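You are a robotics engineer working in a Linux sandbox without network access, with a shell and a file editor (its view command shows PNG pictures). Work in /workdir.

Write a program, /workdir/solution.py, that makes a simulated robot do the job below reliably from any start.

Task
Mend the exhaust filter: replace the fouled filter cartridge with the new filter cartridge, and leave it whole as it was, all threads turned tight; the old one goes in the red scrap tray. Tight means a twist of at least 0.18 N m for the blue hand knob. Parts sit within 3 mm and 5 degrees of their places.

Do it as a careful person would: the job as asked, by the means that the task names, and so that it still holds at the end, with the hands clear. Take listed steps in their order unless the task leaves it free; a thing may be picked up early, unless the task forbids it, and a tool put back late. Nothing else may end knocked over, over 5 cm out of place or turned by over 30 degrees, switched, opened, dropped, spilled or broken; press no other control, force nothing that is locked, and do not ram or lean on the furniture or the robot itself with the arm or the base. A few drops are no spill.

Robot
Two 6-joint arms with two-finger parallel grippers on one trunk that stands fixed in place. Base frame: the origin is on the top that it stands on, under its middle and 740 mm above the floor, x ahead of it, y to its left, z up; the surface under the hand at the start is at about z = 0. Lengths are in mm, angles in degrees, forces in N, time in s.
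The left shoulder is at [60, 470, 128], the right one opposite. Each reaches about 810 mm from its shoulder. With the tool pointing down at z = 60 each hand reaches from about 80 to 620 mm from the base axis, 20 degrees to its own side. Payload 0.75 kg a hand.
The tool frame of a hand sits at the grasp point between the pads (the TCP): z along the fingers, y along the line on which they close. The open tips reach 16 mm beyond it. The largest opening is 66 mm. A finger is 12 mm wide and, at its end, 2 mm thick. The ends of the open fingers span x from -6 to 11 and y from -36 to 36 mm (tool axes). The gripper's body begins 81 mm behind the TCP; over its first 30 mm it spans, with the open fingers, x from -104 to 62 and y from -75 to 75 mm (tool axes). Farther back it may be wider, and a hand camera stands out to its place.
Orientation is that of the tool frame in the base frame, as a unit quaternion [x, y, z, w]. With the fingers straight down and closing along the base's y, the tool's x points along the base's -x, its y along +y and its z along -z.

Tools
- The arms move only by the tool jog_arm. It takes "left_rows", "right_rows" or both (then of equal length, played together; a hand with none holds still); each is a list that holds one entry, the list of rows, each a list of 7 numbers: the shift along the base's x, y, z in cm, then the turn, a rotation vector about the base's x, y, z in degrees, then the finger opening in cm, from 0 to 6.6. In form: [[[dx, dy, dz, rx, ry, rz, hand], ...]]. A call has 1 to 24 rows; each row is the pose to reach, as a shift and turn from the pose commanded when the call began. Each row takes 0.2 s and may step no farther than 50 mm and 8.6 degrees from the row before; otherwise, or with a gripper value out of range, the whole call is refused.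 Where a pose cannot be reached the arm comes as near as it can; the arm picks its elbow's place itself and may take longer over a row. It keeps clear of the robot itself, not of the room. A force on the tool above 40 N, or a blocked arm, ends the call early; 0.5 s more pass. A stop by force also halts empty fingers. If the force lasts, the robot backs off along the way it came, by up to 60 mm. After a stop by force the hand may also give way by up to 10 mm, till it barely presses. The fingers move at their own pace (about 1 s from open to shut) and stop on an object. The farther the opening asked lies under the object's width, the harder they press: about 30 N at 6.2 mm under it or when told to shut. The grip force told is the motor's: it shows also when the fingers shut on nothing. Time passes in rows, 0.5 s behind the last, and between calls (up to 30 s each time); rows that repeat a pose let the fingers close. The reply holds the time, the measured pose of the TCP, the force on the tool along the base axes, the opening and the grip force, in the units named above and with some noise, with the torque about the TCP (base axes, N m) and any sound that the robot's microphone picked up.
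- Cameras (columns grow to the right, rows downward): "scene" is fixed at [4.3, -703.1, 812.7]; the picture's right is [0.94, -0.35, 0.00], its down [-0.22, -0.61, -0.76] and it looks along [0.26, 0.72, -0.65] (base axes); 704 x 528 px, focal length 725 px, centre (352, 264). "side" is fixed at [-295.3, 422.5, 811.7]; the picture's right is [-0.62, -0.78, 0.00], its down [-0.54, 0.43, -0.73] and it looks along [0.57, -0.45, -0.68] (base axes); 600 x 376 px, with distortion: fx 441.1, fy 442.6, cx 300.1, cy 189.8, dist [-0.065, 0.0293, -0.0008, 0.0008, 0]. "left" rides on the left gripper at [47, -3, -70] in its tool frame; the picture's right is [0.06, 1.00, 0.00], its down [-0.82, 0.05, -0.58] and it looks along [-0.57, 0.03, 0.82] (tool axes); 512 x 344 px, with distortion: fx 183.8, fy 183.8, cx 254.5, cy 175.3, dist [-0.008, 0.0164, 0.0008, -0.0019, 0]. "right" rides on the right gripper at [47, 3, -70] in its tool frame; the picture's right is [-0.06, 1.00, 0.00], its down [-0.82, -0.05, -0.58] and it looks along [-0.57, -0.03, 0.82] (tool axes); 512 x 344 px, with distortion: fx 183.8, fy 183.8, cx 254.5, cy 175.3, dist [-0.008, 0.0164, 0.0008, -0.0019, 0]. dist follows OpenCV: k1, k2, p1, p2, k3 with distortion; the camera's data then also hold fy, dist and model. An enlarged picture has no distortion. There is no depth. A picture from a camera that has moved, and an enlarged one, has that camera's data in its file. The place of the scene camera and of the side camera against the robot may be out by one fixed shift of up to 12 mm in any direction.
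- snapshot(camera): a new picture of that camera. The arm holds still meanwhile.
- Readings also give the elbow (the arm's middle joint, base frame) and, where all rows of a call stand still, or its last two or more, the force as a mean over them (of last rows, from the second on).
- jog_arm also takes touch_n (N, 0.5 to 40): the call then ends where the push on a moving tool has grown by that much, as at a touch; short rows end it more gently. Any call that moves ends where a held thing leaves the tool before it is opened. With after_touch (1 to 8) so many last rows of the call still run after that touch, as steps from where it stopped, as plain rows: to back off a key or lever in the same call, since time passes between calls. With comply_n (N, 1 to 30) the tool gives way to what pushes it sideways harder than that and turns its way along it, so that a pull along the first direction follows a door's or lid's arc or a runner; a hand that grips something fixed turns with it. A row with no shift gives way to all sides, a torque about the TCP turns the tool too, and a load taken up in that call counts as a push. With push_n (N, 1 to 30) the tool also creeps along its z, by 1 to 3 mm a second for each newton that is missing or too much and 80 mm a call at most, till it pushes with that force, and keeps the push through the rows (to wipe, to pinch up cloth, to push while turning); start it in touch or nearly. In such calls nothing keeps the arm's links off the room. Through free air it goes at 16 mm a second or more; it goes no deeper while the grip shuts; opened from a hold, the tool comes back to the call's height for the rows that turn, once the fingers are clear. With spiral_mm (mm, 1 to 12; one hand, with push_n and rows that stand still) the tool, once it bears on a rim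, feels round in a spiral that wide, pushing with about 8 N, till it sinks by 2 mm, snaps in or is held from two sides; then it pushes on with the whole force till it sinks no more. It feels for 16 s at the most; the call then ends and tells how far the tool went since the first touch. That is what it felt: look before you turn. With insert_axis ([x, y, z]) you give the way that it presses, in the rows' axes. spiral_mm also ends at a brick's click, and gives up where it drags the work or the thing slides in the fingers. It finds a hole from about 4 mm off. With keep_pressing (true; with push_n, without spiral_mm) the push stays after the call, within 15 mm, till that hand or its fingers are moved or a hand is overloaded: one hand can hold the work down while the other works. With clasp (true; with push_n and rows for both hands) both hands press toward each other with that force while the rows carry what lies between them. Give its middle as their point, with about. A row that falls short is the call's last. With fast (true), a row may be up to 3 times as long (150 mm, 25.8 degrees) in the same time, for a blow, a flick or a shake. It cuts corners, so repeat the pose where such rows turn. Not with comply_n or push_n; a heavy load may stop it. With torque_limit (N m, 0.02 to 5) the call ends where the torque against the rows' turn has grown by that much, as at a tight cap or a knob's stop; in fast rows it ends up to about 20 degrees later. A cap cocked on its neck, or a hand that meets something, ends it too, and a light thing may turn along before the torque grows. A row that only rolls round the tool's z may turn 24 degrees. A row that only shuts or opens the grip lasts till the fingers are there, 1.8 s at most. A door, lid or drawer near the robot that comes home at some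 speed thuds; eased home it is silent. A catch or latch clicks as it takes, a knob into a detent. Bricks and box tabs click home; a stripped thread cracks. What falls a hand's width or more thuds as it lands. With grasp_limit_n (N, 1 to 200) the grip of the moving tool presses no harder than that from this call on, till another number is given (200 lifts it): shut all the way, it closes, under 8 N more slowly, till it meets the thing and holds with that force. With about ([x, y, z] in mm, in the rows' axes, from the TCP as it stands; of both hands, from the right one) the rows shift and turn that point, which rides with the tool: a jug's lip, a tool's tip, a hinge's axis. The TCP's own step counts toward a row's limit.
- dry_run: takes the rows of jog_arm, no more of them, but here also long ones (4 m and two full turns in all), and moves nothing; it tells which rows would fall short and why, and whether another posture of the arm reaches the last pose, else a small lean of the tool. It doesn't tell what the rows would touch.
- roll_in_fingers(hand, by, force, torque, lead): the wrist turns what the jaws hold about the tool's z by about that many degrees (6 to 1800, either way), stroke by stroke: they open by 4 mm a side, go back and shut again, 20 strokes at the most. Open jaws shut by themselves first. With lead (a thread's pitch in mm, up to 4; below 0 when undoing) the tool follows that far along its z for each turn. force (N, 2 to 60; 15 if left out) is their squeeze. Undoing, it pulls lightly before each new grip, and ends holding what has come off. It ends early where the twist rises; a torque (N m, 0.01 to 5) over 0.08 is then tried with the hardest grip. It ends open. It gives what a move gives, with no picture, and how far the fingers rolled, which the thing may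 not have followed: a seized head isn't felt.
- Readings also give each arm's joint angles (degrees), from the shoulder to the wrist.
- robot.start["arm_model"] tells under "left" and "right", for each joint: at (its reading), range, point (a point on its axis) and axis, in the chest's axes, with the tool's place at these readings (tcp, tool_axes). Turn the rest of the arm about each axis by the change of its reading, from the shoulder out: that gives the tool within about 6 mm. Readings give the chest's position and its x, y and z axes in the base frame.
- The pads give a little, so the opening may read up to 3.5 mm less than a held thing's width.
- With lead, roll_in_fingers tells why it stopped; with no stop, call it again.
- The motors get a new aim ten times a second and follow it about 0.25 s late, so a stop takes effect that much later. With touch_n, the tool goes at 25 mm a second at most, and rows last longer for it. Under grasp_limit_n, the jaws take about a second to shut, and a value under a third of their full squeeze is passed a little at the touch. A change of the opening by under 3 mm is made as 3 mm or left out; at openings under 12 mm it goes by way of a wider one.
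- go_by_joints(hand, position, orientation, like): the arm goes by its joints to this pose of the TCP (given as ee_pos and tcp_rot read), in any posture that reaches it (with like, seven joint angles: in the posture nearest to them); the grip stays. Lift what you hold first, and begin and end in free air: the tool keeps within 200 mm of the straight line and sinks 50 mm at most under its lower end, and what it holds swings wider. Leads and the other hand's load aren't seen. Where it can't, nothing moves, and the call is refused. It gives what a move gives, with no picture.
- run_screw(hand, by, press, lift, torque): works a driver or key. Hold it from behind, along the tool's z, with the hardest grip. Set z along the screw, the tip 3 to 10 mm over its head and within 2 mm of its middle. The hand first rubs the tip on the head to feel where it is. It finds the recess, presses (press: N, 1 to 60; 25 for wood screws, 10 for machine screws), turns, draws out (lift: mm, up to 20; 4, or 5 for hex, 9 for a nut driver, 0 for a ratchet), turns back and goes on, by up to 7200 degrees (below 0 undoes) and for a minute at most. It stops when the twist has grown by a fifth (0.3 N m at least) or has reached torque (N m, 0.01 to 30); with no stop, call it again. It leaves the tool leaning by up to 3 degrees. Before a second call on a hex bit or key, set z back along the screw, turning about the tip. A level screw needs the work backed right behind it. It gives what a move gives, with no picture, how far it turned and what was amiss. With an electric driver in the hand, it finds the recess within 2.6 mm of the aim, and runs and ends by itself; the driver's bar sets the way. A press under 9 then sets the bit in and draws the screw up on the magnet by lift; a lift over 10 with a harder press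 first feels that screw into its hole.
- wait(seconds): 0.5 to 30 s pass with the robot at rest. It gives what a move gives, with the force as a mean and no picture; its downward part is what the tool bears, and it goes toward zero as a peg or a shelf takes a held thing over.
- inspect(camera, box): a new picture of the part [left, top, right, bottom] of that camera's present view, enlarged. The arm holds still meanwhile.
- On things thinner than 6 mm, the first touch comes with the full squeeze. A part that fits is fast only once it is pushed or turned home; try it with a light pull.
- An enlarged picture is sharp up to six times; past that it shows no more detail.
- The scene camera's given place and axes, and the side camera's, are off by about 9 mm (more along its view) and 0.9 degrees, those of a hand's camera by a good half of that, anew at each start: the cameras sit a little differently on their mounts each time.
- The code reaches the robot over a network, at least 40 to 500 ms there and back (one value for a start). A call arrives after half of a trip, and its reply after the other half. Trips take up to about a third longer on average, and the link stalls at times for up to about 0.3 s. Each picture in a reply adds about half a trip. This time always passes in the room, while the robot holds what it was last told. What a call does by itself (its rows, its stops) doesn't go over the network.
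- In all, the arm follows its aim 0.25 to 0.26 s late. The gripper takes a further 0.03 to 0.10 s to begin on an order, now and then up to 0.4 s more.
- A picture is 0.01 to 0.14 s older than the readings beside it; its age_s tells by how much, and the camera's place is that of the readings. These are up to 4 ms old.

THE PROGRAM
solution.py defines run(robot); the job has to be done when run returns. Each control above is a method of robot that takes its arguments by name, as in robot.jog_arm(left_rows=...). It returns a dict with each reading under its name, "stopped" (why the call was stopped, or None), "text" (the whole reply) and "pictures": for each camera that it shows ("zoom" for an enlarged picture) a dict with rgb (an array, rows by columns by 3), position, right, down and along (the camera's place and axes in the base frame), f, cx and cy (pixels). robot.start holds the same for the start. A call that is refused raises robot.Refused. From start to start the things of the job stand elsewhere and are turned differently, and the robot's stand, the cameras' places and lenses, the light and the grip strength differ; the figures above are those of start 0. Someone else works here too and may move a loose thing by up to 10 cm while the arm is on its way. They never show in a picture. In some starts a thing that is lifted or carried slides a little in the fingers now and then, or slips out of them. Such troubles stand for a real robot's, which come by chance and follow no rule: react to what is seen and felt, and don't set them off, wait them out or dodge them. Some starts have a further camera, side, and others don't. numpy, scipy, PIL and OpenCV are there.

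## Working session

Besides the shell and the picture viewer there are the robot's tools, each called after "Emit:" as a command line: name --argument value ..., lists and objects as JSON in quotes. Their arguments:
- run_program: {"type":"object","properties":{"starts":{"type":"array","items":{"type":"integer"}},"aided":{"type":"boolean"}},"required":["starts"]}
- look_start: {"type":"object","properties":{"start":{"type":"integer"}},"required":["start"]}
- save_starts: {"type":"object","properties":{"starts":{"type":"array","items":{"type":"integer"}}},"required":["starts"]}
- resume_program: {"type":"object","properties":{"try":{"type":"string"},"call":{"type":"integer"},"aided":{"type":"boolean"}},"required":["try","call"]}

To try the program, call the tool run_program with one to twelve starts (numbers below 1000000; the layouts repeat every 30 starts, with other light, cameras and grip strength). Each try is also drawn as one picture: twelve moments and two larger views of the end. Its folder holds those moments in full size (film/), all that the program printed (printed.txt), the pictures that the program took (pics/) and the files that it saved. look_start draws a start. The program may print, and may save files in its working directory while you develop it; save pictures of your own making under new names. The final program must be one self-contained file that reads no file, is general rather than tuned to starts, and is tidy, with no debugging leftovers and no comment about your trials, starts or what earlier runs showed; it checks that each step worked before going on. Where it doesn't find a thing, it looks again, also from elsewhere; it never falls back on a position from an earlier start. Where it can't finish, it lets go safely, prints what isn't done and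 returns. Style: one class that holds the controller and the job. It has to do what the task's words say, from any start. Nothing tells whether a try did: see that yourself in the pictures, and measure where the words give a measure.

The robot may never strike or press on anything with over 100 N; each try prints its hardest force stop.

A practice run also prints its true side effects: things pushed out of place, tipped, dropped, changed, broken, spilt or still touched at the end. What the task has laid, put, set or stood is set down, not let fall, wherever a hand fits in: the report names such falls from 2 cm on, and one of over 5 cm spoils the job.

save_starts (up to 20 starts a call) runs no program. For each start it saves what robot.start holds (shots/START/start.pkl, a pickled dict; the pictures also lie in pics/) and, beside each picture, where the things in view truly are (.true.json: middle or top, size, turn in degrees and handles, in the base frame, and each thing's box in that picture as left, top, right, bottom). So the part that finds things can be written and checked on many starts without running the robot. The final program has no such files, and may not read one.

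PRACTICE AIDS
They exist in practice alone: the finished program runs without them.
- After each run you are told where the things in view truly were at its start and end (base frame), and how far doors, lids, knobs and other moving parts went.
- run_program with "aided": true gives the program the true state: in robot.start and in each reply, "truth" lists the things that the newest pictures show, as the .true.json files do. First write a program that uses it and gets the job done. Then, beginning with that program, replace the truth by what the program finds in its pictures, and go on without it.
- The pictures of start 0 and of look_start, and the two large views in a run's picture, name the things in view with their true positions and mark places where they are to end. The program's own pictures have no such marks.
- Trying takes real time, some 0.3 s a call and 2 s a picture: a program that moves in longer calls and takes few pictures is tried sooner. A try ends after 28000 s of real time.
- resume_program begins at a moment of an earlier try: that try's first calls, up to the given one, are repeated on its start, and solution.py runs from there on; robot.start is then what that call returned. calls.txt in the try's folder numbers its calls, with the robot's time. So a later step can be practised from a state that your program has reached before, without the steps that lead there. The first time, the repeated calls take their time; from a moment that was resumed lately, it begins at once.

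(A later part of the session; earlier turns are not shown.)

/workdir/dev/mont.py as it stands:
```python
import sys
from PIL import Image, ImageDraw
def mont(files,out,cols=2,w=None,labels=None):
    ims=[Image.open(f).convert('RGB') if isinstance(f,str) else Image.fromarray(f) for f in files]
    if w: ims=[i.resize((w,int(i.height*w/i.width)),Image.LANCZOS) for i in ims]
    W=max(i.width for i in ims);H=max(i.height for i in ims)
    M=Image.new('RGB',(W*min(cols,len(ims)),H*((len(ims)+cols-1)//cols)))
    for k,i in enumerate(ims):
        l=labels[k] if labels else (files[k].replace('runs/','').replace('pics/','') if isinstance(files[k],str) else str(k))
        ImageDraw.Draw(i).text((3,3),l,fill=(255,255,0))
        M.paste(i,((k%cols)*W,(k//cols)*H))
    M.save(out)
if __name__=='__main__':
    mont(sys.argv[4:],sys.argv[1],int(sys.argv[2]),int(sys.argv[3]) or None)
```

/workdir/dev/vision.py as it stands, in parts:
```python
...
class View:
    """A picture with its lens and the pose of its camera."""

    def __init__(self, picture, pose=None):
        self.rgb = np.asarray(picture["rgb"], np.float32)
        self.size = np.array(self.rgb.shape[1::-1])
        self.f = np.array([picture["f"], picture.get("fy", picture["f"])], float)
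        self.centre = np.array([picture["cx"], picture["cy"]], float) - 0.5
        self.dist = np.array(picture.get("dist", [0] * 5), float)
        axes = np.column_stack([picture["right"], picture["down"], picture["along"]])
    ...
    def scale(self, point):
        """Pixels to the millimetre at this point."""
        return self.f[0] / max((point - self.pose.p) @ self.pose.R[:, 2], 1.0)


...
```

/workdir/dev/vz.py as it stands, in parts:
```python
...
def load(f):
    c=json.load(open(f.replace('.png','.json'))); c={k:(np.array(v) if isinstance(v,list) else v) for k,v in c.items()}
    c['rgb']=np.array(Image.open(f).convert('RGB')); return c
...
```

View /workdir/v/a.png

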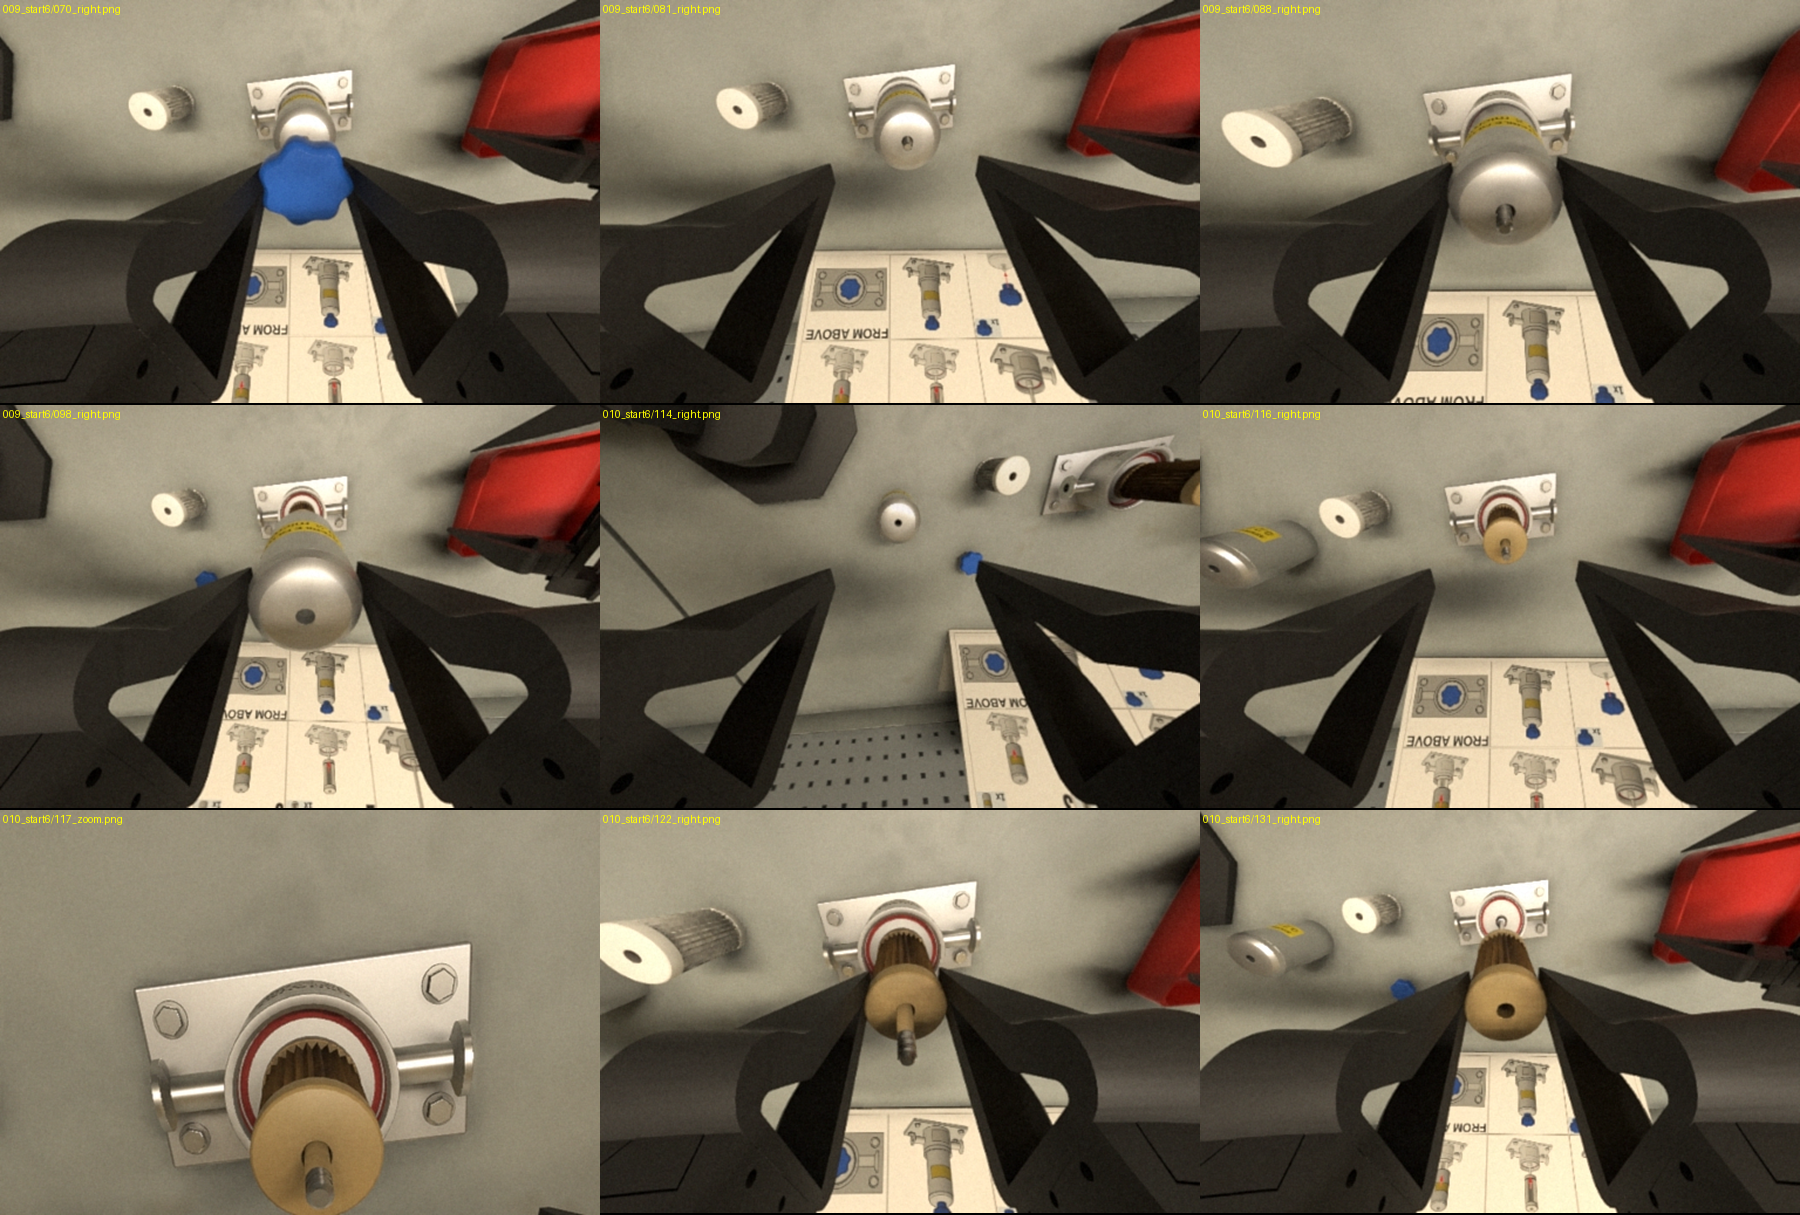

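```bash
cd /workdir; python3 - <<'E'
import pickle,numpy as np
for s in (0,7):
    d=pickle.load(open(f'shots/{s}/start.pkl','rb'))
    for h in('left','right'):
        print(h); 
        for k,v in d['arm_model'][h].items(): print('  ',k,v)
print([k for k in d])
import sys; sys.path.insert(0,'dev')
from scipy.spatial.transform import Rotation as Rot
np.set_printoptions(precision=3,suppress=True)
for s in range(0,30,5):
    d=pickle.load(open(f'shots/{s}/start.pkl','rb'))
    for h in('left','right'):
        c=d['pictures'][h]; R=Rot.from_quat(d[h+'_tcp_rot']).as_matrix()
        print(s,h,R.T@(c['position']-np.array(d[h+'_ee_pos'])),R.T@c['right'],R.T@c['along'],c['f'],c['rgb'].shape)
E
cd dev; python3 - <<'E'
from vz import *
from mont import mont
import glob
ims=[]
for f in ['../runs/010_start6/pics/117_zoom.png','../runs/010_start6/pics/137_zoom.png','../runs/010_start6/pics/138_zoom.png','../runs/010_start6/pics/133_zoom.png','../runs/009_start6/pics/082_zoom.png','../runs/009_start6/pics/101_zoom.png']:
    ims.append(load(f)['rgb'])
mont(ims,'../v/a.png',3,640)
E
```

```text
left
   at [48.94, -2.93, 0.0, 71.59, -0.01, 112.13, 48.73]
   range [[-175.0, 175.0], [-104.0, 70.0], [0.0, 0.0], [2.0, 178.0], [-175.0, 175.0], [-105.0, 126.0], [-175.0, 175.0]]
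   point [[60.0, 470.0, -48.0], [60.0, 470.0, 0.0], [60.0, 470.0, 0.0], [89.0, 436.7, 302.7], [211.3, 296.3, 375.5], [272.5, 226.0, 411.9], [271.6, 227.1, 307.1]]
   axis [[0.0, 0.0, -1.0], [0.7541, 0.6568, 0.0], [0.0, 0.0, 0.0], [0.7541, 0.6568, 0.0], [-0.6118, 0.7024, -0.3639], [0.754, 0.6568, 0.0002], [0.0089, -0.0105, 0.9999]]
   slides [False, False, False, False, False, False, False]
   tcp [270.8, 228.1, 212.1]
   tool_axes [[-1.0, 0.0029, 0.0082], [0.0029, 0.9999, 0.0105], [-0.0081, 0.0105, -0.9999]]
right
   at [0.01, -19.07, 0.0, 90.86, -0.12, 108.91, -0.17]
   range [[-175.0, 175.0], [-104.0, 70.0], [0.0, 0.0], [2.0, 178.0], [-175.0, 175.0], [-105.0, 126.0], [-175.0, 175.0]]
   point [[60.0, -470.0, -48.0], [60.0, -470.0, 0.0], [60.0, -470.0, 0.0], [18.2, -470.0, 303.0], [208.2, -470.0, 365.5], [303.2, -470.0, 396.8], [301.9, -470.2, 292.1]]
   axis [[0.0, 0.0, 1.0], [-0.0001, 1.0, 0.0], [0.0, 0.0, 0.0], [-0.0001, 1.0, 0.0], [0.9499, 0.0001, 0.3126], [0.0005, 1.0, -0.0019], [-0.0121, -0.0019, -0.9999]]
   slides [False, False, False, False, False, False, False]
   tcp [300.9, -470.4, 197.1]
   tool_axes [[-0.9999, -0.0016, 0.0114], [-0.0017, 1.0, -0.0019], [-0.0114, -0.0019, -0.9999]]
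left
   at [49.37, 2.6, 0.0, 70.51, 0.09, 107.78, 49.18]
   range [[-175.0, 175.0], [-104.0, 70.0], [0.0, 0.0], [2.0, 178.0], [-175.0, 175.0], [-105.0, 126.0], [-175.0, 175.0]]
   point [[60.0, 470.0, -48.0], [60.0, 470.0, 0.0], [60.0, 470.0, 0.0], [107.6, 414.5, 297.0], [232.2, 269.3, 355.1], [294.5, 196.6, 384.2], [293.3, 197.8, 279.4]]
   axis [[0.0, 0.0, -1.0], [0.7589, 0.6511, 0.0], [0.0, 0.0, 0.0], [0.7589, 0.6511, 0.0], [-0.6231, 0.7262, -0.2904], [0.7593, 0.6508, -0.0016], [0.0114, -0.0109, 0.9999]]
   slides [False, False, False, False, False, False, False]
   tcp [292.3, 198.8, 184.4]
   tool_axes [[-0.9999, 0.0031, 0.0106], [0.0032, 0.9999, 0.0108], [-0.0106, 0.0109, -0.9999]]
right
   at [0.05, -19.08, 0.0, 90.89, -0.11, 108.89, 0.08]
   range [[-175.0, 175.0], [-104.0, 70.0], [0.0, 0.0], [2.0, 178.0], [-175.0, 175.0], [-105.0, 126.0], [-175.0, 175.0]]
   point [[60.0, -470.0, -48.0], [60.0, -470.0, 0.0], [60.0, -470.0, 0.0], [18.2, -470.0, 303.0], [208.2, -469.9, 365.5], [303.2, -469.8, 396.7], [302.0, -470.0, 292.0]]
   axis [[0.0, 0.0, 1.0], [-0.0009, 1.0, 0.0], [0.0, 0.0, 0.0], [-0.0009, 1.0, 0.0], [0.95, 0.0008, 0.3122], [-0.0003, 1.0, -0.0019], [-0.0121, -0.0019, -0.9999]]
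   slides [False, False, False, False, False, False, False]
   tcp [300.9, -470.2, 197.0]
   tool_axes [[-0.9999, 0.002, 0.0113], [0.002, 1.0, -0.0019], [-0.0113, -0.0019, -0.9999]]
['stopped', 'text', 't', 'left_ee_pos', 'left_tcp_rot', 'left_force', 'left_wrist_torque', 'left_gripper_width', 'left_grip_force', 'left_joint angles', 'left_elbow', 'right_ee_pos', 'right_tcp_rot', 'right_force', 'right_wrist_torque', 'right_gripper_width', 'right_grip_force', 'right_joint angles', 'right_elbow', 'chest position', 'chest axes', 'pictures', 'arm_model']
0 left [ 47.145  -3.587 -69.863] [ 0.059  0.998 -0.001] [-0.574  0.035  0.818] 183.8 (344, 512, 3)
0 right [ 46.94    2.752 -70.147] [-0.062  0.998 -0.001] [-0.574 -0.035  0.818] 183.8 (344, 512, 3)
5 left [ 46.602  -3.093 -70.27 ] [0.06  0.998 0.002] [-0.574  0.033  0.818] 183.8 (344, 512, 3)
5 right [ 47.189   3.225 -70.059] [-0.061  0.998  0.002] [-0.575 -0.037  0.818] 183.8 (344, 512, 3)
10 left [ 48.6    -2.911 -69.855] [0.063 0.998 0.   ] [-0.574  0.035  0.818] 183.8 (344, 512, 3)
10 right [ 47.791   2.388 -69.952] [-0.058  0.998  0.   ] [-0.574 -0.034  0.818] 183.8 (344, 512, 3)
15 left [ 46.91   -3.466 -70.042] [0.058 0.998 0.001] [-0.574  0.033  0.818] 183.8 (344, 512, 3)
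15 right [ 46.644   2.778 -70.063] [-0.061  0.998  0.001] [-0.574 -0.036  0.818] 183.8 (344, 512, 3)
20 left [ 46.447  -2.804 -69.875] [ 0.062  0.998 -0.001] [-0.574  0.036  0.818] 183.8 (344, 512, 3)
20 right [ 47.192   3.328 -70.225] [-0.06   0.998 -0.   ] [-0.573 -0.034  0.819] 183.8 (344, 512, 3)
25 left [ 46.916  -1.674 -69.831] [ 0.06   0.998 -0.002] [-0.572  0.036  0.819] 183.8 (344, 512, 3)
25 right [ 47.531   3.188 -70.035] [-0.059  0.998  0.   ] [-0.573 -0.034  0.819] 183.8 (344, 512, 3)
```

View /workdir/v/a.png

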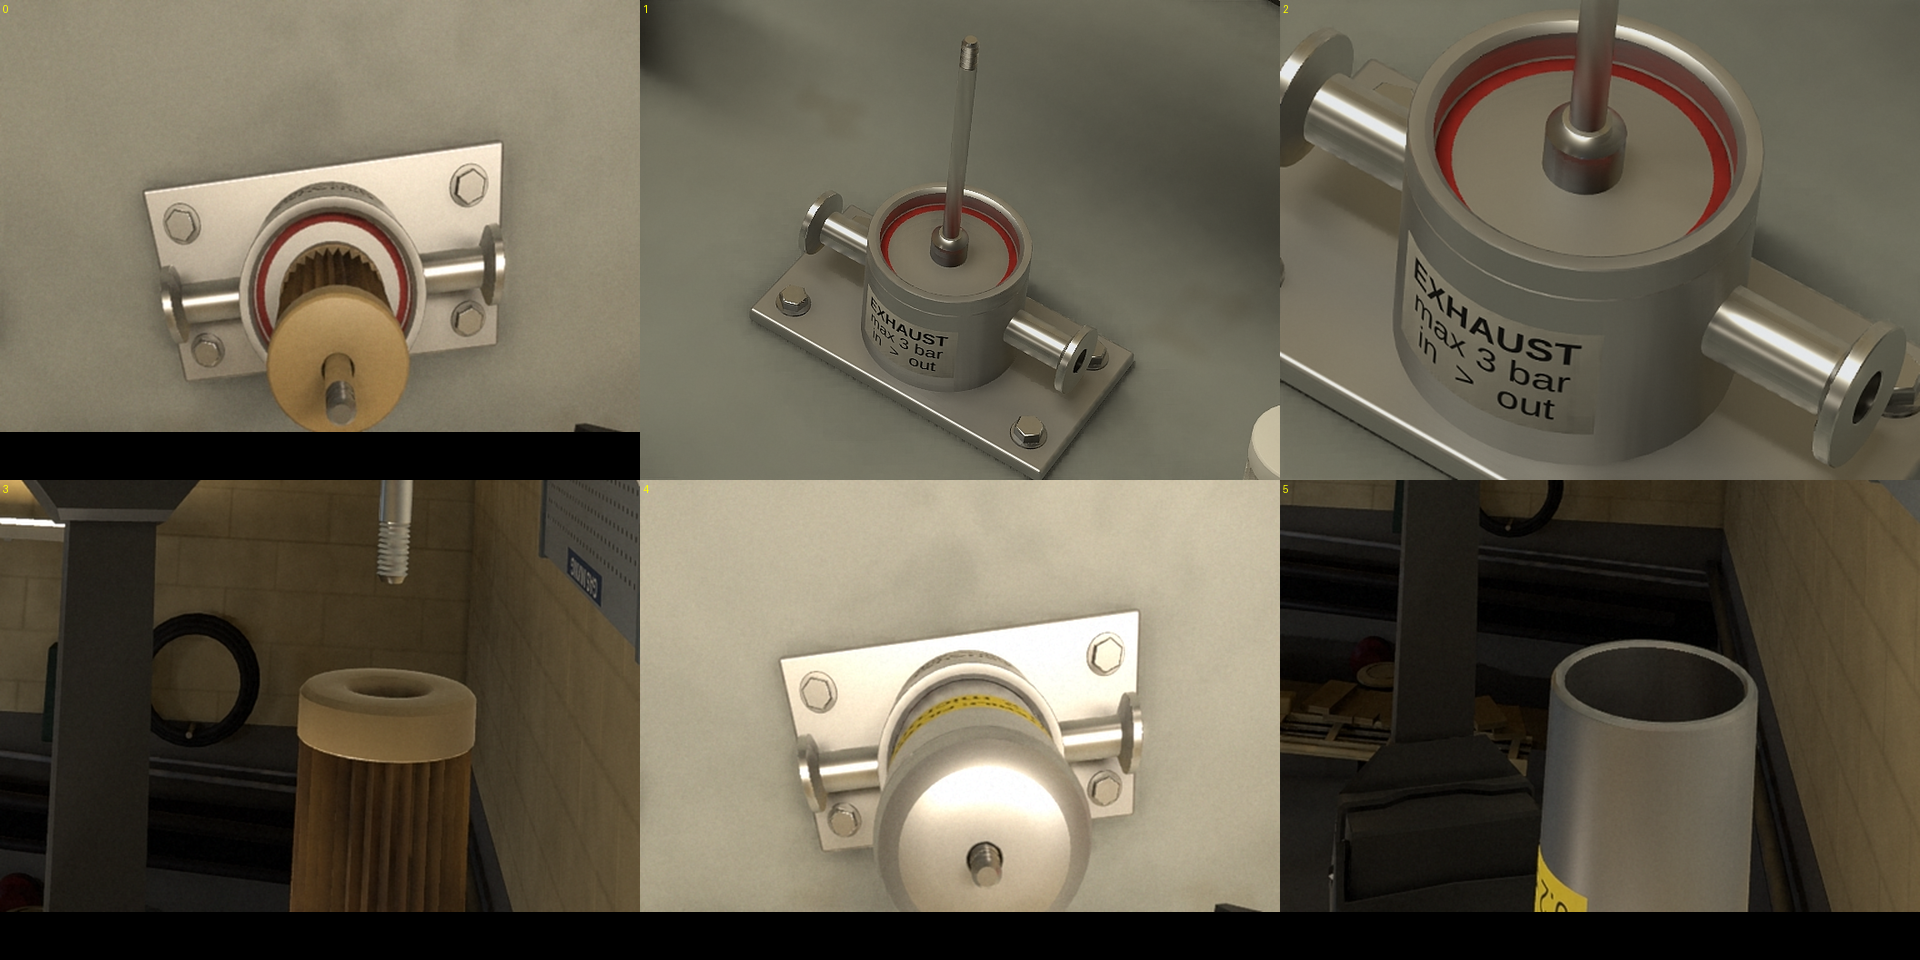

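```bash
mkdir -p /workdir/src; cd /workdir/src; cat > p1_geometry.py <<'E'
"""Replaces the cartridge of an exhaust filter with a two-armed robot.

Lengths are in mm and angles in degrees. A pose is a 4 x 4 matrix; a part's own frame has its
origin in the middle of its foot and z along its axis.
"""
from types import SimpleNamespace as Record

import cv2
import numpy as np
from numpy.linalg import inv, norm
from scipy import ndimage
from scipy.optimize import least_squares
from scipy.spatial.transform import Rotation

UP = np.array([0.0, 0.0, 1.0])


# ------------------------------------------------------------------ poses

def unit(v):
    return np.asarray(v, float) / norm(v, axis=-1, keepdims=True)


def wrap(angle, period=360.0):
    return (angle + period / 2) % period - period / 2


def turn(rotvec):
    return Rotation.from_rotvec(np.array(rotvec, float), degrees=True).as_matrix()


def turn_of(R):
    return Rotation.from_matrix(R).as_rotvec(degrees=True)


def frame(p=(0, 0, 0), R=np.eye(3)):
    T = np.eye(4)
    T[:3, :3], T[:3, 3] = R, p
    return T


def upright(p, yaw=0.0):
    return frame(p, turn(yaw * UP))


def raised(T, height):
    return frame(height * UP) @ T


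def put(T, points):
    return np.asarray(points, float) @ T[:3, :3].T + T[:3, 3]


def yaw_of(T):
    return np.degrees(np.arctan2(T[1, 0] - T[0, 1], T[0, 0] + T[1, 1]))


def lean_of(T):
    return np.degrees(np.arccos(np.clip(T[2, 2], -1, 1)))


def nudged(T, change, pivot=(0, 0, 0)):
    """T shifted by change[:3] and turned by change[3:] about its own axes through its point pivot."""
    R = turn(change[3:])
    return frame(change[:3]) @ T @ frame(pivot - R @ pivot, R)


def change_to(T, other, pivot=(0, 0, 0)):
    """The change with which nudged takes T to the other pose."""
    return np.r_[put(other, pivot) - put(T, pivot), turn_of(T[:3, :3].T @ other[:3, :3])]


def pointing(p, yaw=0.0, tilt=0.0):
    """A tool pose with the fingers down, their tips swung by tilt towards the heading yaw."""
    return frame(p, turn(yaw * UP) @ turn([0, 180 - tilt, 0]))


# ------------------------------------------------------------------ arms

def arm_pose(arm, q):
    """The tool pose at these joint angles: waist, shoulder, elbow, forearm roll, wrist, roll."""
    upper = Rotation.from_euler("ZY", q[:2], degrees=True).as_matrix()
    fore = upper @ turn([0, q[2], 0])
    hand = fore @ Rotation.from_euler("ZYZ", q[3:], degrees=True).as_matrix()
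    return frame(arm.shoulder + arm.links @ [upper[:, 2], fore[:, 2], hand[:, 2]], hand)


def arm_joints(arm, T):
    """The joint angles for a tool pose, elbow up; out of reach, the elbow comes out straight."""
    upper, fore, hand = arm.links
    x, y, z = wrist = T[:3, 3] - hand * T[:3, 2] - arm.shoulder
    bend = np.arccos(np.clip((wrist @ wrist - upper ** 2 - fore ** 2) / (2 * upper * fore), -1, 1))
    lean = np.arctan2(np.hypot(x, y), z) - np.arctan2(fore * np.sin(bend), upper + fore * np.cos(bend))
    waist = np.arctan2(y, x)
    rest = Rotation.from_euler("ZY", [waist, lean + bend]).inv() * Rotation.from_matrix(T[:3, :3])
    return np.degrees([waist, lean, bend, *rest.as_euler("ZYZ")])


# ------------------------------------------------------------------ pictures

ANY, BRIGHT = np.zeros(3), np.full(3, 1 / 3)
BLUE, RED, YELLOW = np.array([[-0.8, -0.2, 1.0], [1.0, -0.7, -0.3], [0.5, 0.5, -1.0]])


def view_of(picture):
    """A picture with its lens and the pose of its camera."""
    axes = np.column_stack([picture["right"], picture["down"], picture["along"]])
    return Record(rgb=np.asarray(picture["rgb"], np.float32), size=np.array(picture["rgb"].shape[1::-1]),
                  f=np.array([picture["f"], picture.get("fy", picture["f"])], float),
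                  centre=np.array([picture["cx"], picture["cy"]], float) - 0.5,
                  dist=np.array(picture.get("dist", [0] * 5), float),
                  pose=frame(picture["position"], Rotation.from_matrix(axes).as_matrix()), fingers=[])


def project(view, points):
    q = (np.asarray(points, float) - view.pose[:3, 3]) @ view.pose[:3, :3]
    x, y = (np.clip(q[..., i] / np.maximum(q[..., 2], 1e-3), -3, 3) for i in range(2))
    k1, k2, p1, p2, k3 = view.dist
    r2 = x * x + y * y
    gain = 1 + r2 * (k1 + r2 * (k2 + r2 * k3))
    return np.stack([x * gain + 2 * p1 * x * y + p2 * (r2 + 2 * x * x),
                     y * gain + p1 * (r2 + 2 * y * y) + 2 * p2 * x * y], -1) * view.f + view.centre


def scale_at(view, point):
    """Pixels to the millimetre at this point."""
    return view.f[0] / max((point - view.pose[:3, 3]) @ view.pose[:3, 2], 1.0)


def inside(view, pixels, margin=0):
    return np.all((pixels >= margin) & (pixels <= view.size - 1 - margin), axis=-1)


def sample(view, pixels):
    at = [pixels[..., 1], pixels[..., 0]]
    return np.stack([ndimage.map_coordinates(view.rgb[..., c], at, order=1, mode="nearest")
                     for c in range(3)], -1)


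def visible(view, points, others=()):
    """Which points are in the picture and not behind the fingers or the other (shape, pose) pairs."""
    pixels = project(view, points)
    seen = inside(view, pixels, 3)
    for finger in view.fingers:
        hull = cv2.convexHull(project(view, put(view.pose, finger)).astype(np.float32))
        seen &= np.array([cv2.pointPolygonTest(hull, tuple(u), False) < 0 for u in pixels.tolist()], bool)
    for shape, pose in others:
        seen &= ~hidden(shape, put(inv(pose), points), put(inv(pose), view.pose[:3, 3]), 1.5)
    return seen


# ------------------------------------------------------------------ shapes
# An edge is a row of 12: point, tangent, outward direction, and the colour that drops going outward.
# A body is a turned solid, given by rows of (z, radius, depth of its lobes) from the foot up.

LOBES = 7


def edges_of(points, tangents, outward, colour):
    return np.hstack(np.broadcast_arrays(points, tangents, outward, colour))


def line(a, b, count, outward, colour):
    return edges_of(np.linspace(a, b, count), unit(np.subtract(b, a)), np.array(outward), colour)


def circle(radius, z, count, colour):
    a = np.linspace(0, 2 * np.pi, count, endpoint=False)
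    radial = np.c_[np.cos(a), np.sin(a), 0 * a]
    return edges_of(radial * radius + z * UP, np.cross(UP, radial), radial, colour)


def shape_of(body, colour=None, marks=()):
    """A body, whose outline shows unless it has no colour, and further edges on it."""
    body = np.array([(*row, 0)[:3] for row in body], float)
    return Record(body=body, colour=colour, marks=np.vstack([np.zeros((0, 12)), *marks]),
                  middle=body[[0, -1], 0].mean() * UP)


def lobed(radius, depth, angle):
    return radius - depth * (1 - np.cos(LOBES * angle)) / 2


def hidden(shape, points, eye, margin=-0.35):
    """Which points the shape's body, grown by the margin, hides from the eye."""
    heights = shape.body[:, 0]
    z = np.unique(np.r_[heights, np.arange(heights[0], heights[-1], 2.0)])
    rise = eye[2] - points[:, 2:]
    share = (z - points[:, 2:]) / np.where(np.abs(rise) < 1e-6, 1e-6, rise)
    x, y = (points[:, i, None] + share * (eye[i] - points[:, i, None]) for i in range(2))
    radius, depth = (np.interp(z, heights, shape.body[:, i]) for i in (1, 2))
    within = np.hypot(x, y) < lobed(radius, depth, np.arctan2(y, x)) + margin
    return np.any(within & (share > 0.002) & (share < 1), axis=1)


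def outline(shape, eye, count=112):
    """The edges along which the body's surface turns away from the eye."""
    a = np.linspace(0, 2 * np.pi, count, endpoint=False)
    z, radius, depth = (shape.body[:, i, None] for i in range(3))

    def surface(angle):
        r = lobed(radius, depth, angle)
        return np.stack([r * np.cos(angle), r * np.sin(angle), z + 0 * angle], -1)

    rings, along = surface(a), unit(surface(a + 1e-3) - surface(a - 1e-3))
    sides = unit(np.cross(along[:-1] + along[1:], np.diff(rings, axis=0)))
    top = np.broadcast_to(UP, (1, count, 3))
    faces = np.concatenate([-top, sides, top])
    facing = np.sum(faces * (eye - np.concatenate([rings[:1], rings])), -1)
    rim = (facing[:-1] > 0) != (facing[1:] > 0)
    edges = [edges_of(rings[rim], along[rim], (faces[:-1] + faces[1:])[rim], shape.colour)]
    for i, k in zip(*np.nonzero((facing[1:-1] > 0) != np.roll(facing[1:-1] > 0, -1, axis=1))):
        n = (k + 1) % count
        share = facing[i + 1, k] / (facing[i + 1, k] - facing[i + 1, n])
        low, high = (rings[j, k] + share * (rings[j, n] - rings[j, k]) for j in (i, i + 1))
        if norm(high - low) > 6:
            edges.append(line(low, high, int(norm(high - low) / 3), sides[i, k], shape.colour))
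    return np.vstack(edges)


# ------------------------------------------------------------------ fitting shapes to pictures

def edges_in(view, shape, pose, others):
    """The shape's edges that show in the picture, their pixels and their outward normals there."""
    eye = put(inv(pose), view.pose[:3, 3])
    edges = shape.marks if shape.colour is None else np.vstack([shape.marks, outline(shape, eye)])
    edges = edges[~hidden(shape, edges[:, :3], eye)]
    edges = edges[visible(view, put(pose, edges[:, :3]), others)]
    at, ahead, out = (project(view, put(pose, edges[:, :3] + 0.01 * d)) for d in (0, edges[:, 3:6], edges[:, 6:9]))
    across = unit(ahead - at + 1e-12)[:, ::-1] * [1, -1]
    return edges, at, across * np.where(np.sum(across * (out - at), -1) < 0, -1, 1)[:, None]


def contrast(drop, colours):
    """How much of its edge's colour a drop in red, green and blue holds; any change counts for ANY."""
    return np.where(colours.any(-1), np.maximum(np.sum(drop * colours, -1), 0), np.sqrt(np.mean(drop ** 2, -1)))


def search(view, shape, poses, span, others=()):
    """Slides the shape over the picture by up to span mm from each of the poses; the best of them."""
    scale = scale_at(view, put(poses[0], shape.middle))
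    stride = max(1, int(scale * 0.7))
    blurred = cv2.GaussianBlur(view.rgb, (0, 0), 0.8 + 0.5 * stride)
    floor = 0.012 * blurred.mean(-1, keepdims=True) + 0.8
    slopes = np.stack([cv2.Sobel(blurred, cv2.CV_32F, *d) / 8 / floor for d in ((1, 0), (0, 1))], -2)
    steps = stride * np.arange(-int(span * scale / stride), int(span * scale / stride) + 1)
    shifts = np.stack(np.meshgrid(steps, steps), -1).reshape(-1, 2)
    best, best_pose = 0.0, poses[0]
    for pose in poses:
        edges, at, across = edges_in(view, shape, pose, others)
        picks = np.unique(np.linspace(0, len(at) - 1, 100).astype(int)) if len(at) >= 20 else []
        score = np.zeros(len(shifts))
        for i in picks:
            u = np.clip(np.rint(at[i]).astype(int) + shifts, 0, view.size - 1)
            score += np.tanh(contrast(-across[i] @ slopes[u[:, 1], u[:, 0]], edges[i, 9:]) / 2) / len(picks)
        if score.max() > best:
            best, best_pose = score.max(), frame(view.pose[:3, :2] @ shifts[score.argmax()] / scale) @ pose
    return best_pose


def nearest_steps(view, edges, at, across, reach):
    """For each edge point, how far along its normal the picture shows that edge, and how surely."""
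    blur = min(1.6, 0.6 + reach / 8)
    offsets = np.arange(-np.ceil(reach + 2 * blur + 1), np.ceil(reach + 2 * blur + 1) + 0.1, 0.5)
    grid = at[:, None] + offsets[:, None] * across[:, None]
    strip = sum(sample(view, grid + s * across[:, None, ::-1] * [1, -1]) for s in (-1.2, 0, 1.2)) / 3
    drop = -2 * ndimage.gaussian_filter1d(strip, 2 * blur, axis=1, order=1, mode="nearest")
    strength = contrast(drop, edges[:, None, 9:]) / (0.012 * ndimage.gaussian_filter1d(strip.mean(-1), 4) + 0.8)
    inner = strength[:, 1:-1]
    peaks = (inner >= strength[:, :-2]) & (inner > strength[:, 2:]) & (np.abs(offsets[1:-1]) <= reach)
    k = 1 + np.argmax(peaks * np.sqrt(inner) * np.exp(-0.7 * (offsets[1:-1] / reach) ** 2), axis=1)
    low, top, high = (strength[np.arange(len(k)), k + d] for d in (-1, 0, 1))
    found = offsets[k] + 0.25 * np.clip((low - high) / np.minimum(low - 2 * top + high, -1e-6), -1, 1)
    return found, np.clip(top - 0.6, 0, 2) / 2 * peaks.any(1)


def fit(view, shape, prior, spread, others=(), start=None, reaches=(3, 2, 1.2, 0.8, 0.6)):
    """The pose near the prior at which the shape's edges meet the picture's.

    spread is how far the prior may be out, as a change for nudged. The result holds the pose, the
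    share of its edges that the picture bears out, and the weight of what the picture alone tells.
    """
    x = np.zeros(6) if start is None else change_to(prior, start, shape.middle)
    stiffness = np.diag(1 / np.square(spread, dtype=float))

    def placed(change):
        return nudged(prior, change, shape.middle)

    def depths(change):
        return np.sum(project(view, put(placed(change), edges[:, :3])) * across, -1)

    for reach in reaches:
        edges, at, across = edges_in(view, shape, placed(x), others)
        if len(edges) < 20:
            return Record(pose=prior, support=0.0, weight=np.zeros((6, 6)))
        reach = max(2.0, reach * scale_at(view, put(placed(x), shape.middle)))
        found, trust = nearest_steps(view, edges, at, across, reach)
        miss = -found
        J = np.column_stack([depths(x + 0.01 * d) - depths(x) for d in np.eye(6)]) / 0.01
        for width in np.geomspace(reach / 1.5, max(0.6, reach / 4), 5):
            weighted = J.T * 0.5 * trust / (1 + (miss / width) ** 2) ** 2
            step = np.linalg.solve(weighted @ J + stiffness, weighted @ miss + stiffness @ x)
            x, miss = x - step, miss - J @ step
    good = (np.abs(miss) < max(1.0, 0.5 * reach)) & (trust > 0.15)
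    return Record(pose=placed(x), support=good.mean(), weight=weighted @ J, points=edges[:, :3], good=good)
E
cat > p2_parts.py <<'E'


# ------------------------------------------------------------------ the things of the job

SEAT, RIM, ROD_TIP, KNOB_SEAT = 46.0, 52.0, 148.5, 138.0


def plate_edges(x=33.33, y=61.5, z=6.0):
    """The top edges of the filter's foot plate, but for where the pipes cross them."""
    sides = [line((s * x, 2 - y, z), (s * x, y - 2, z), 60, (s, 0, 0), BRIGHT) for s in (-1, 1)]
    ends = [line((t * 17, s * y, z), (t * (x - 2), s * y, z), 10, (0, s, 0), BRIGHT)
            for s in (-1, 1) for t in (-1, 1)]
    return sides + ends


SHUT_BASE = shape_of([(6, 30), (RIM, 30), (RIM + 0.1, 25), (132, 25), (KNOB_SEAT, 18)], marks=plate_edges())
OPEN_BASE = shape_of([(6, 30), (SEAT - 1, 30)], marks=plate_edges() + [circle(21.5, SEAT, 90, -RED)])
KNOB = shape_of([(0, 9), (12.29, 9), (12.3, 16.63, 2.47), (13.67, 18, 2.47), (23.63, 18, 2.47),
                 (25, 16.63, 2.47)], BLUE)
DOME = shape_of([(0, 24), (82, 24), (87, 22.6), (90.5, 18), (92, 4)], ANY, [circle(3.75, 92, 40, -BRIGHT)])
CARTRIDGE = shape_of([(0, 16.5), (8, 16.5), (8.1, 15.8), (65.9, 15.8), (66, 16.5), (73.4, 16.5), (74, 15.9)],
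                     ANY, [circle(3.75, 74, 40, -BRIGHT)])
E
cat > t1.py <<'E'


BAND = np.array([0.05, 0.62, 0.38, 0.08, 0.18, 0.17])


class Job:
    def __init__(self, robot):
        self.robot = robot
        self.arms = [self.make_arm(name) for name in ("left", "right")]
        self.left, self.right = self.arms

    def make_arm(self, name):
        start = self.robot.start
        model = start["arm_model"][name]
        points = np.array([*(model["point"][i] for i in (1, 3, 5)), model["tcp"]])
        arm = Record(name=name, shoulder=points[0] + start["chest position"], links=norm(np.diff(points, axis=0), axis=1),
                     offsets=np.zeros(6), sag=np.zeros(6), opening=66.0)
        self.read(arm, start)
        arm.command = arm_pose(arm, arm.q)
        return arm

    def read(self, arm, reply):
        pose = frame(reply[arm.name + "_ee_pos"], Rotation.from_quat(reply[arm.name + "_tcp_rot"]).as_matrix())
        arm.q = arm_joints(arm, pose)
        arm.width = reply[arm.name + "_gripper_width"]
        arm.force = np.array(reply[arm.name + "_force"]); arm.t=reply['t']

    def tool(self, arm):
        return arm_pose(arm, arm.q + arm.offsets)

    def jog(self, arm, poses, **options):
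        begin = arm.command
        rows = [[*(T[:3, 3] - begin[:3, 3]) / 10, *turn_of(T[:3, :3] @ begin[:3, :3].T), arm.opening / 10] for T in poses]
        reply = self.robot.jog_arm(**{arm.name + "_rows": [np.round(rows, 4).tolist()]}, **options)
        arm.command = poses[-1]
        self.read(arm, reply)
        if reply['stopped']: print('STOP',reply['stopped'])
        return reply

    def follow(self, arm, path, hold=0, learn=False):
        lead = arm_joints(arm, arm.command) - arm.q
        slack, q, poses = np.clip((lead - arm.sag) / BAND, -1, 1), arm.q, []
        arm.sag = lead - slack * BAND
        for goal in np.array(path) - arm.offsets:
            slack = np.clip(slack + (goal - q) / 0.06, -1, 1)
            poses.append(arm_pose(arm, goal + arm.sag + slack * BAND))
            q = goal
        poses += poses[-1:] * hold
        for chunk in np.array_split(poses, -(-len(poses) // 22)):
            self.jog(arm, chunk)
        if learn:
            arm.sag = arm.sag + learn * (q - arm.q)

    def shares(self, a, b, pace):
        d = change_to(a, b)
        n = max(norm(d[:3]) / pace, norm(d[3:]) / 5.0)
        steps = np.array([.35, .7] + [1] * int(max(0, np.ceil(n - 2.3))) + [.7, .4, .15]) if n > 1 else np.array([.6, .3, .1]) if n > .3 else np.ones(1)
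        return np.cumsum(steps) / steps.sum()

    def slide(self, arm, goal, pace=20, **options):
        begin = self.tool(arm)
        d = change_to(begin, goal)
        self.follow(arm, [arm_joints(arm, nudged(begin, s * d)) for s in self.shares(begin, goal, pace)], **options)


def run(robot):
    np.set_printoptions(precision=2, suppress=True, linewidth=170)
    j = Job(robot); rng = np.random.default_rng(0)
    k = [t for t in robot.start['truth'] if 'knob' in t['name']][0]['centre']
    F = np.array([k[0], k[1], 0.]); arm, other, s = (j.left, j.right, -1) if F[1] > 0 else (j.right, j.left, 1)
    j.slide(other, pointing([260, 400 * s, 310]), 30)
    def go(tag, T, n=3, **k):
        out = []
        for i in range(n + 1):
            q0 = arm.q
            j.slide(arm, T, **(k if i == 0 else dict(learn=1, hold=1)))
            d = change_to(T, j.tool(arm))
            print('%-6s' % (tag if i == 0 else ''), 'err', d[:3], d[3:], 'dq', arm.q - q0, 'eq', arm.q - arm_joints(arm, T), 'sag', arm.sag, 'F', arm.force)
    go('far', pointing(F + [0, 0, 300]) if norm((F - arm.shoulder)[:2]) < 440 else pointing(F + [-60, -60 * s, 300]), n=1, pace=30)
    go('down', pointing(F + [0, 0, 225]))
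    go('down', pointing(F + [0, 0, 195]), pace=8)
    go('down', pointing(F + [0, 0, 185]), pace=8)
    go('up', pointing(F + [0, 0, 225]), pace=8)
    for i in range(8):
        go('small', nudged(pointing(F + [0, 0, 205]), rng.normal(size=6) * [2, 2, 4, .7, .7, .7]), pace=8)
    go('side', pointing(F + [-40, -150 * s, 205]), pace=30)
    go('back', pointing(F + [0, 0, 205]), pace=30)
E
cat p1_geometry.py p2_parts.py t1.py > ../solution.py
```

```text
(no output)
```

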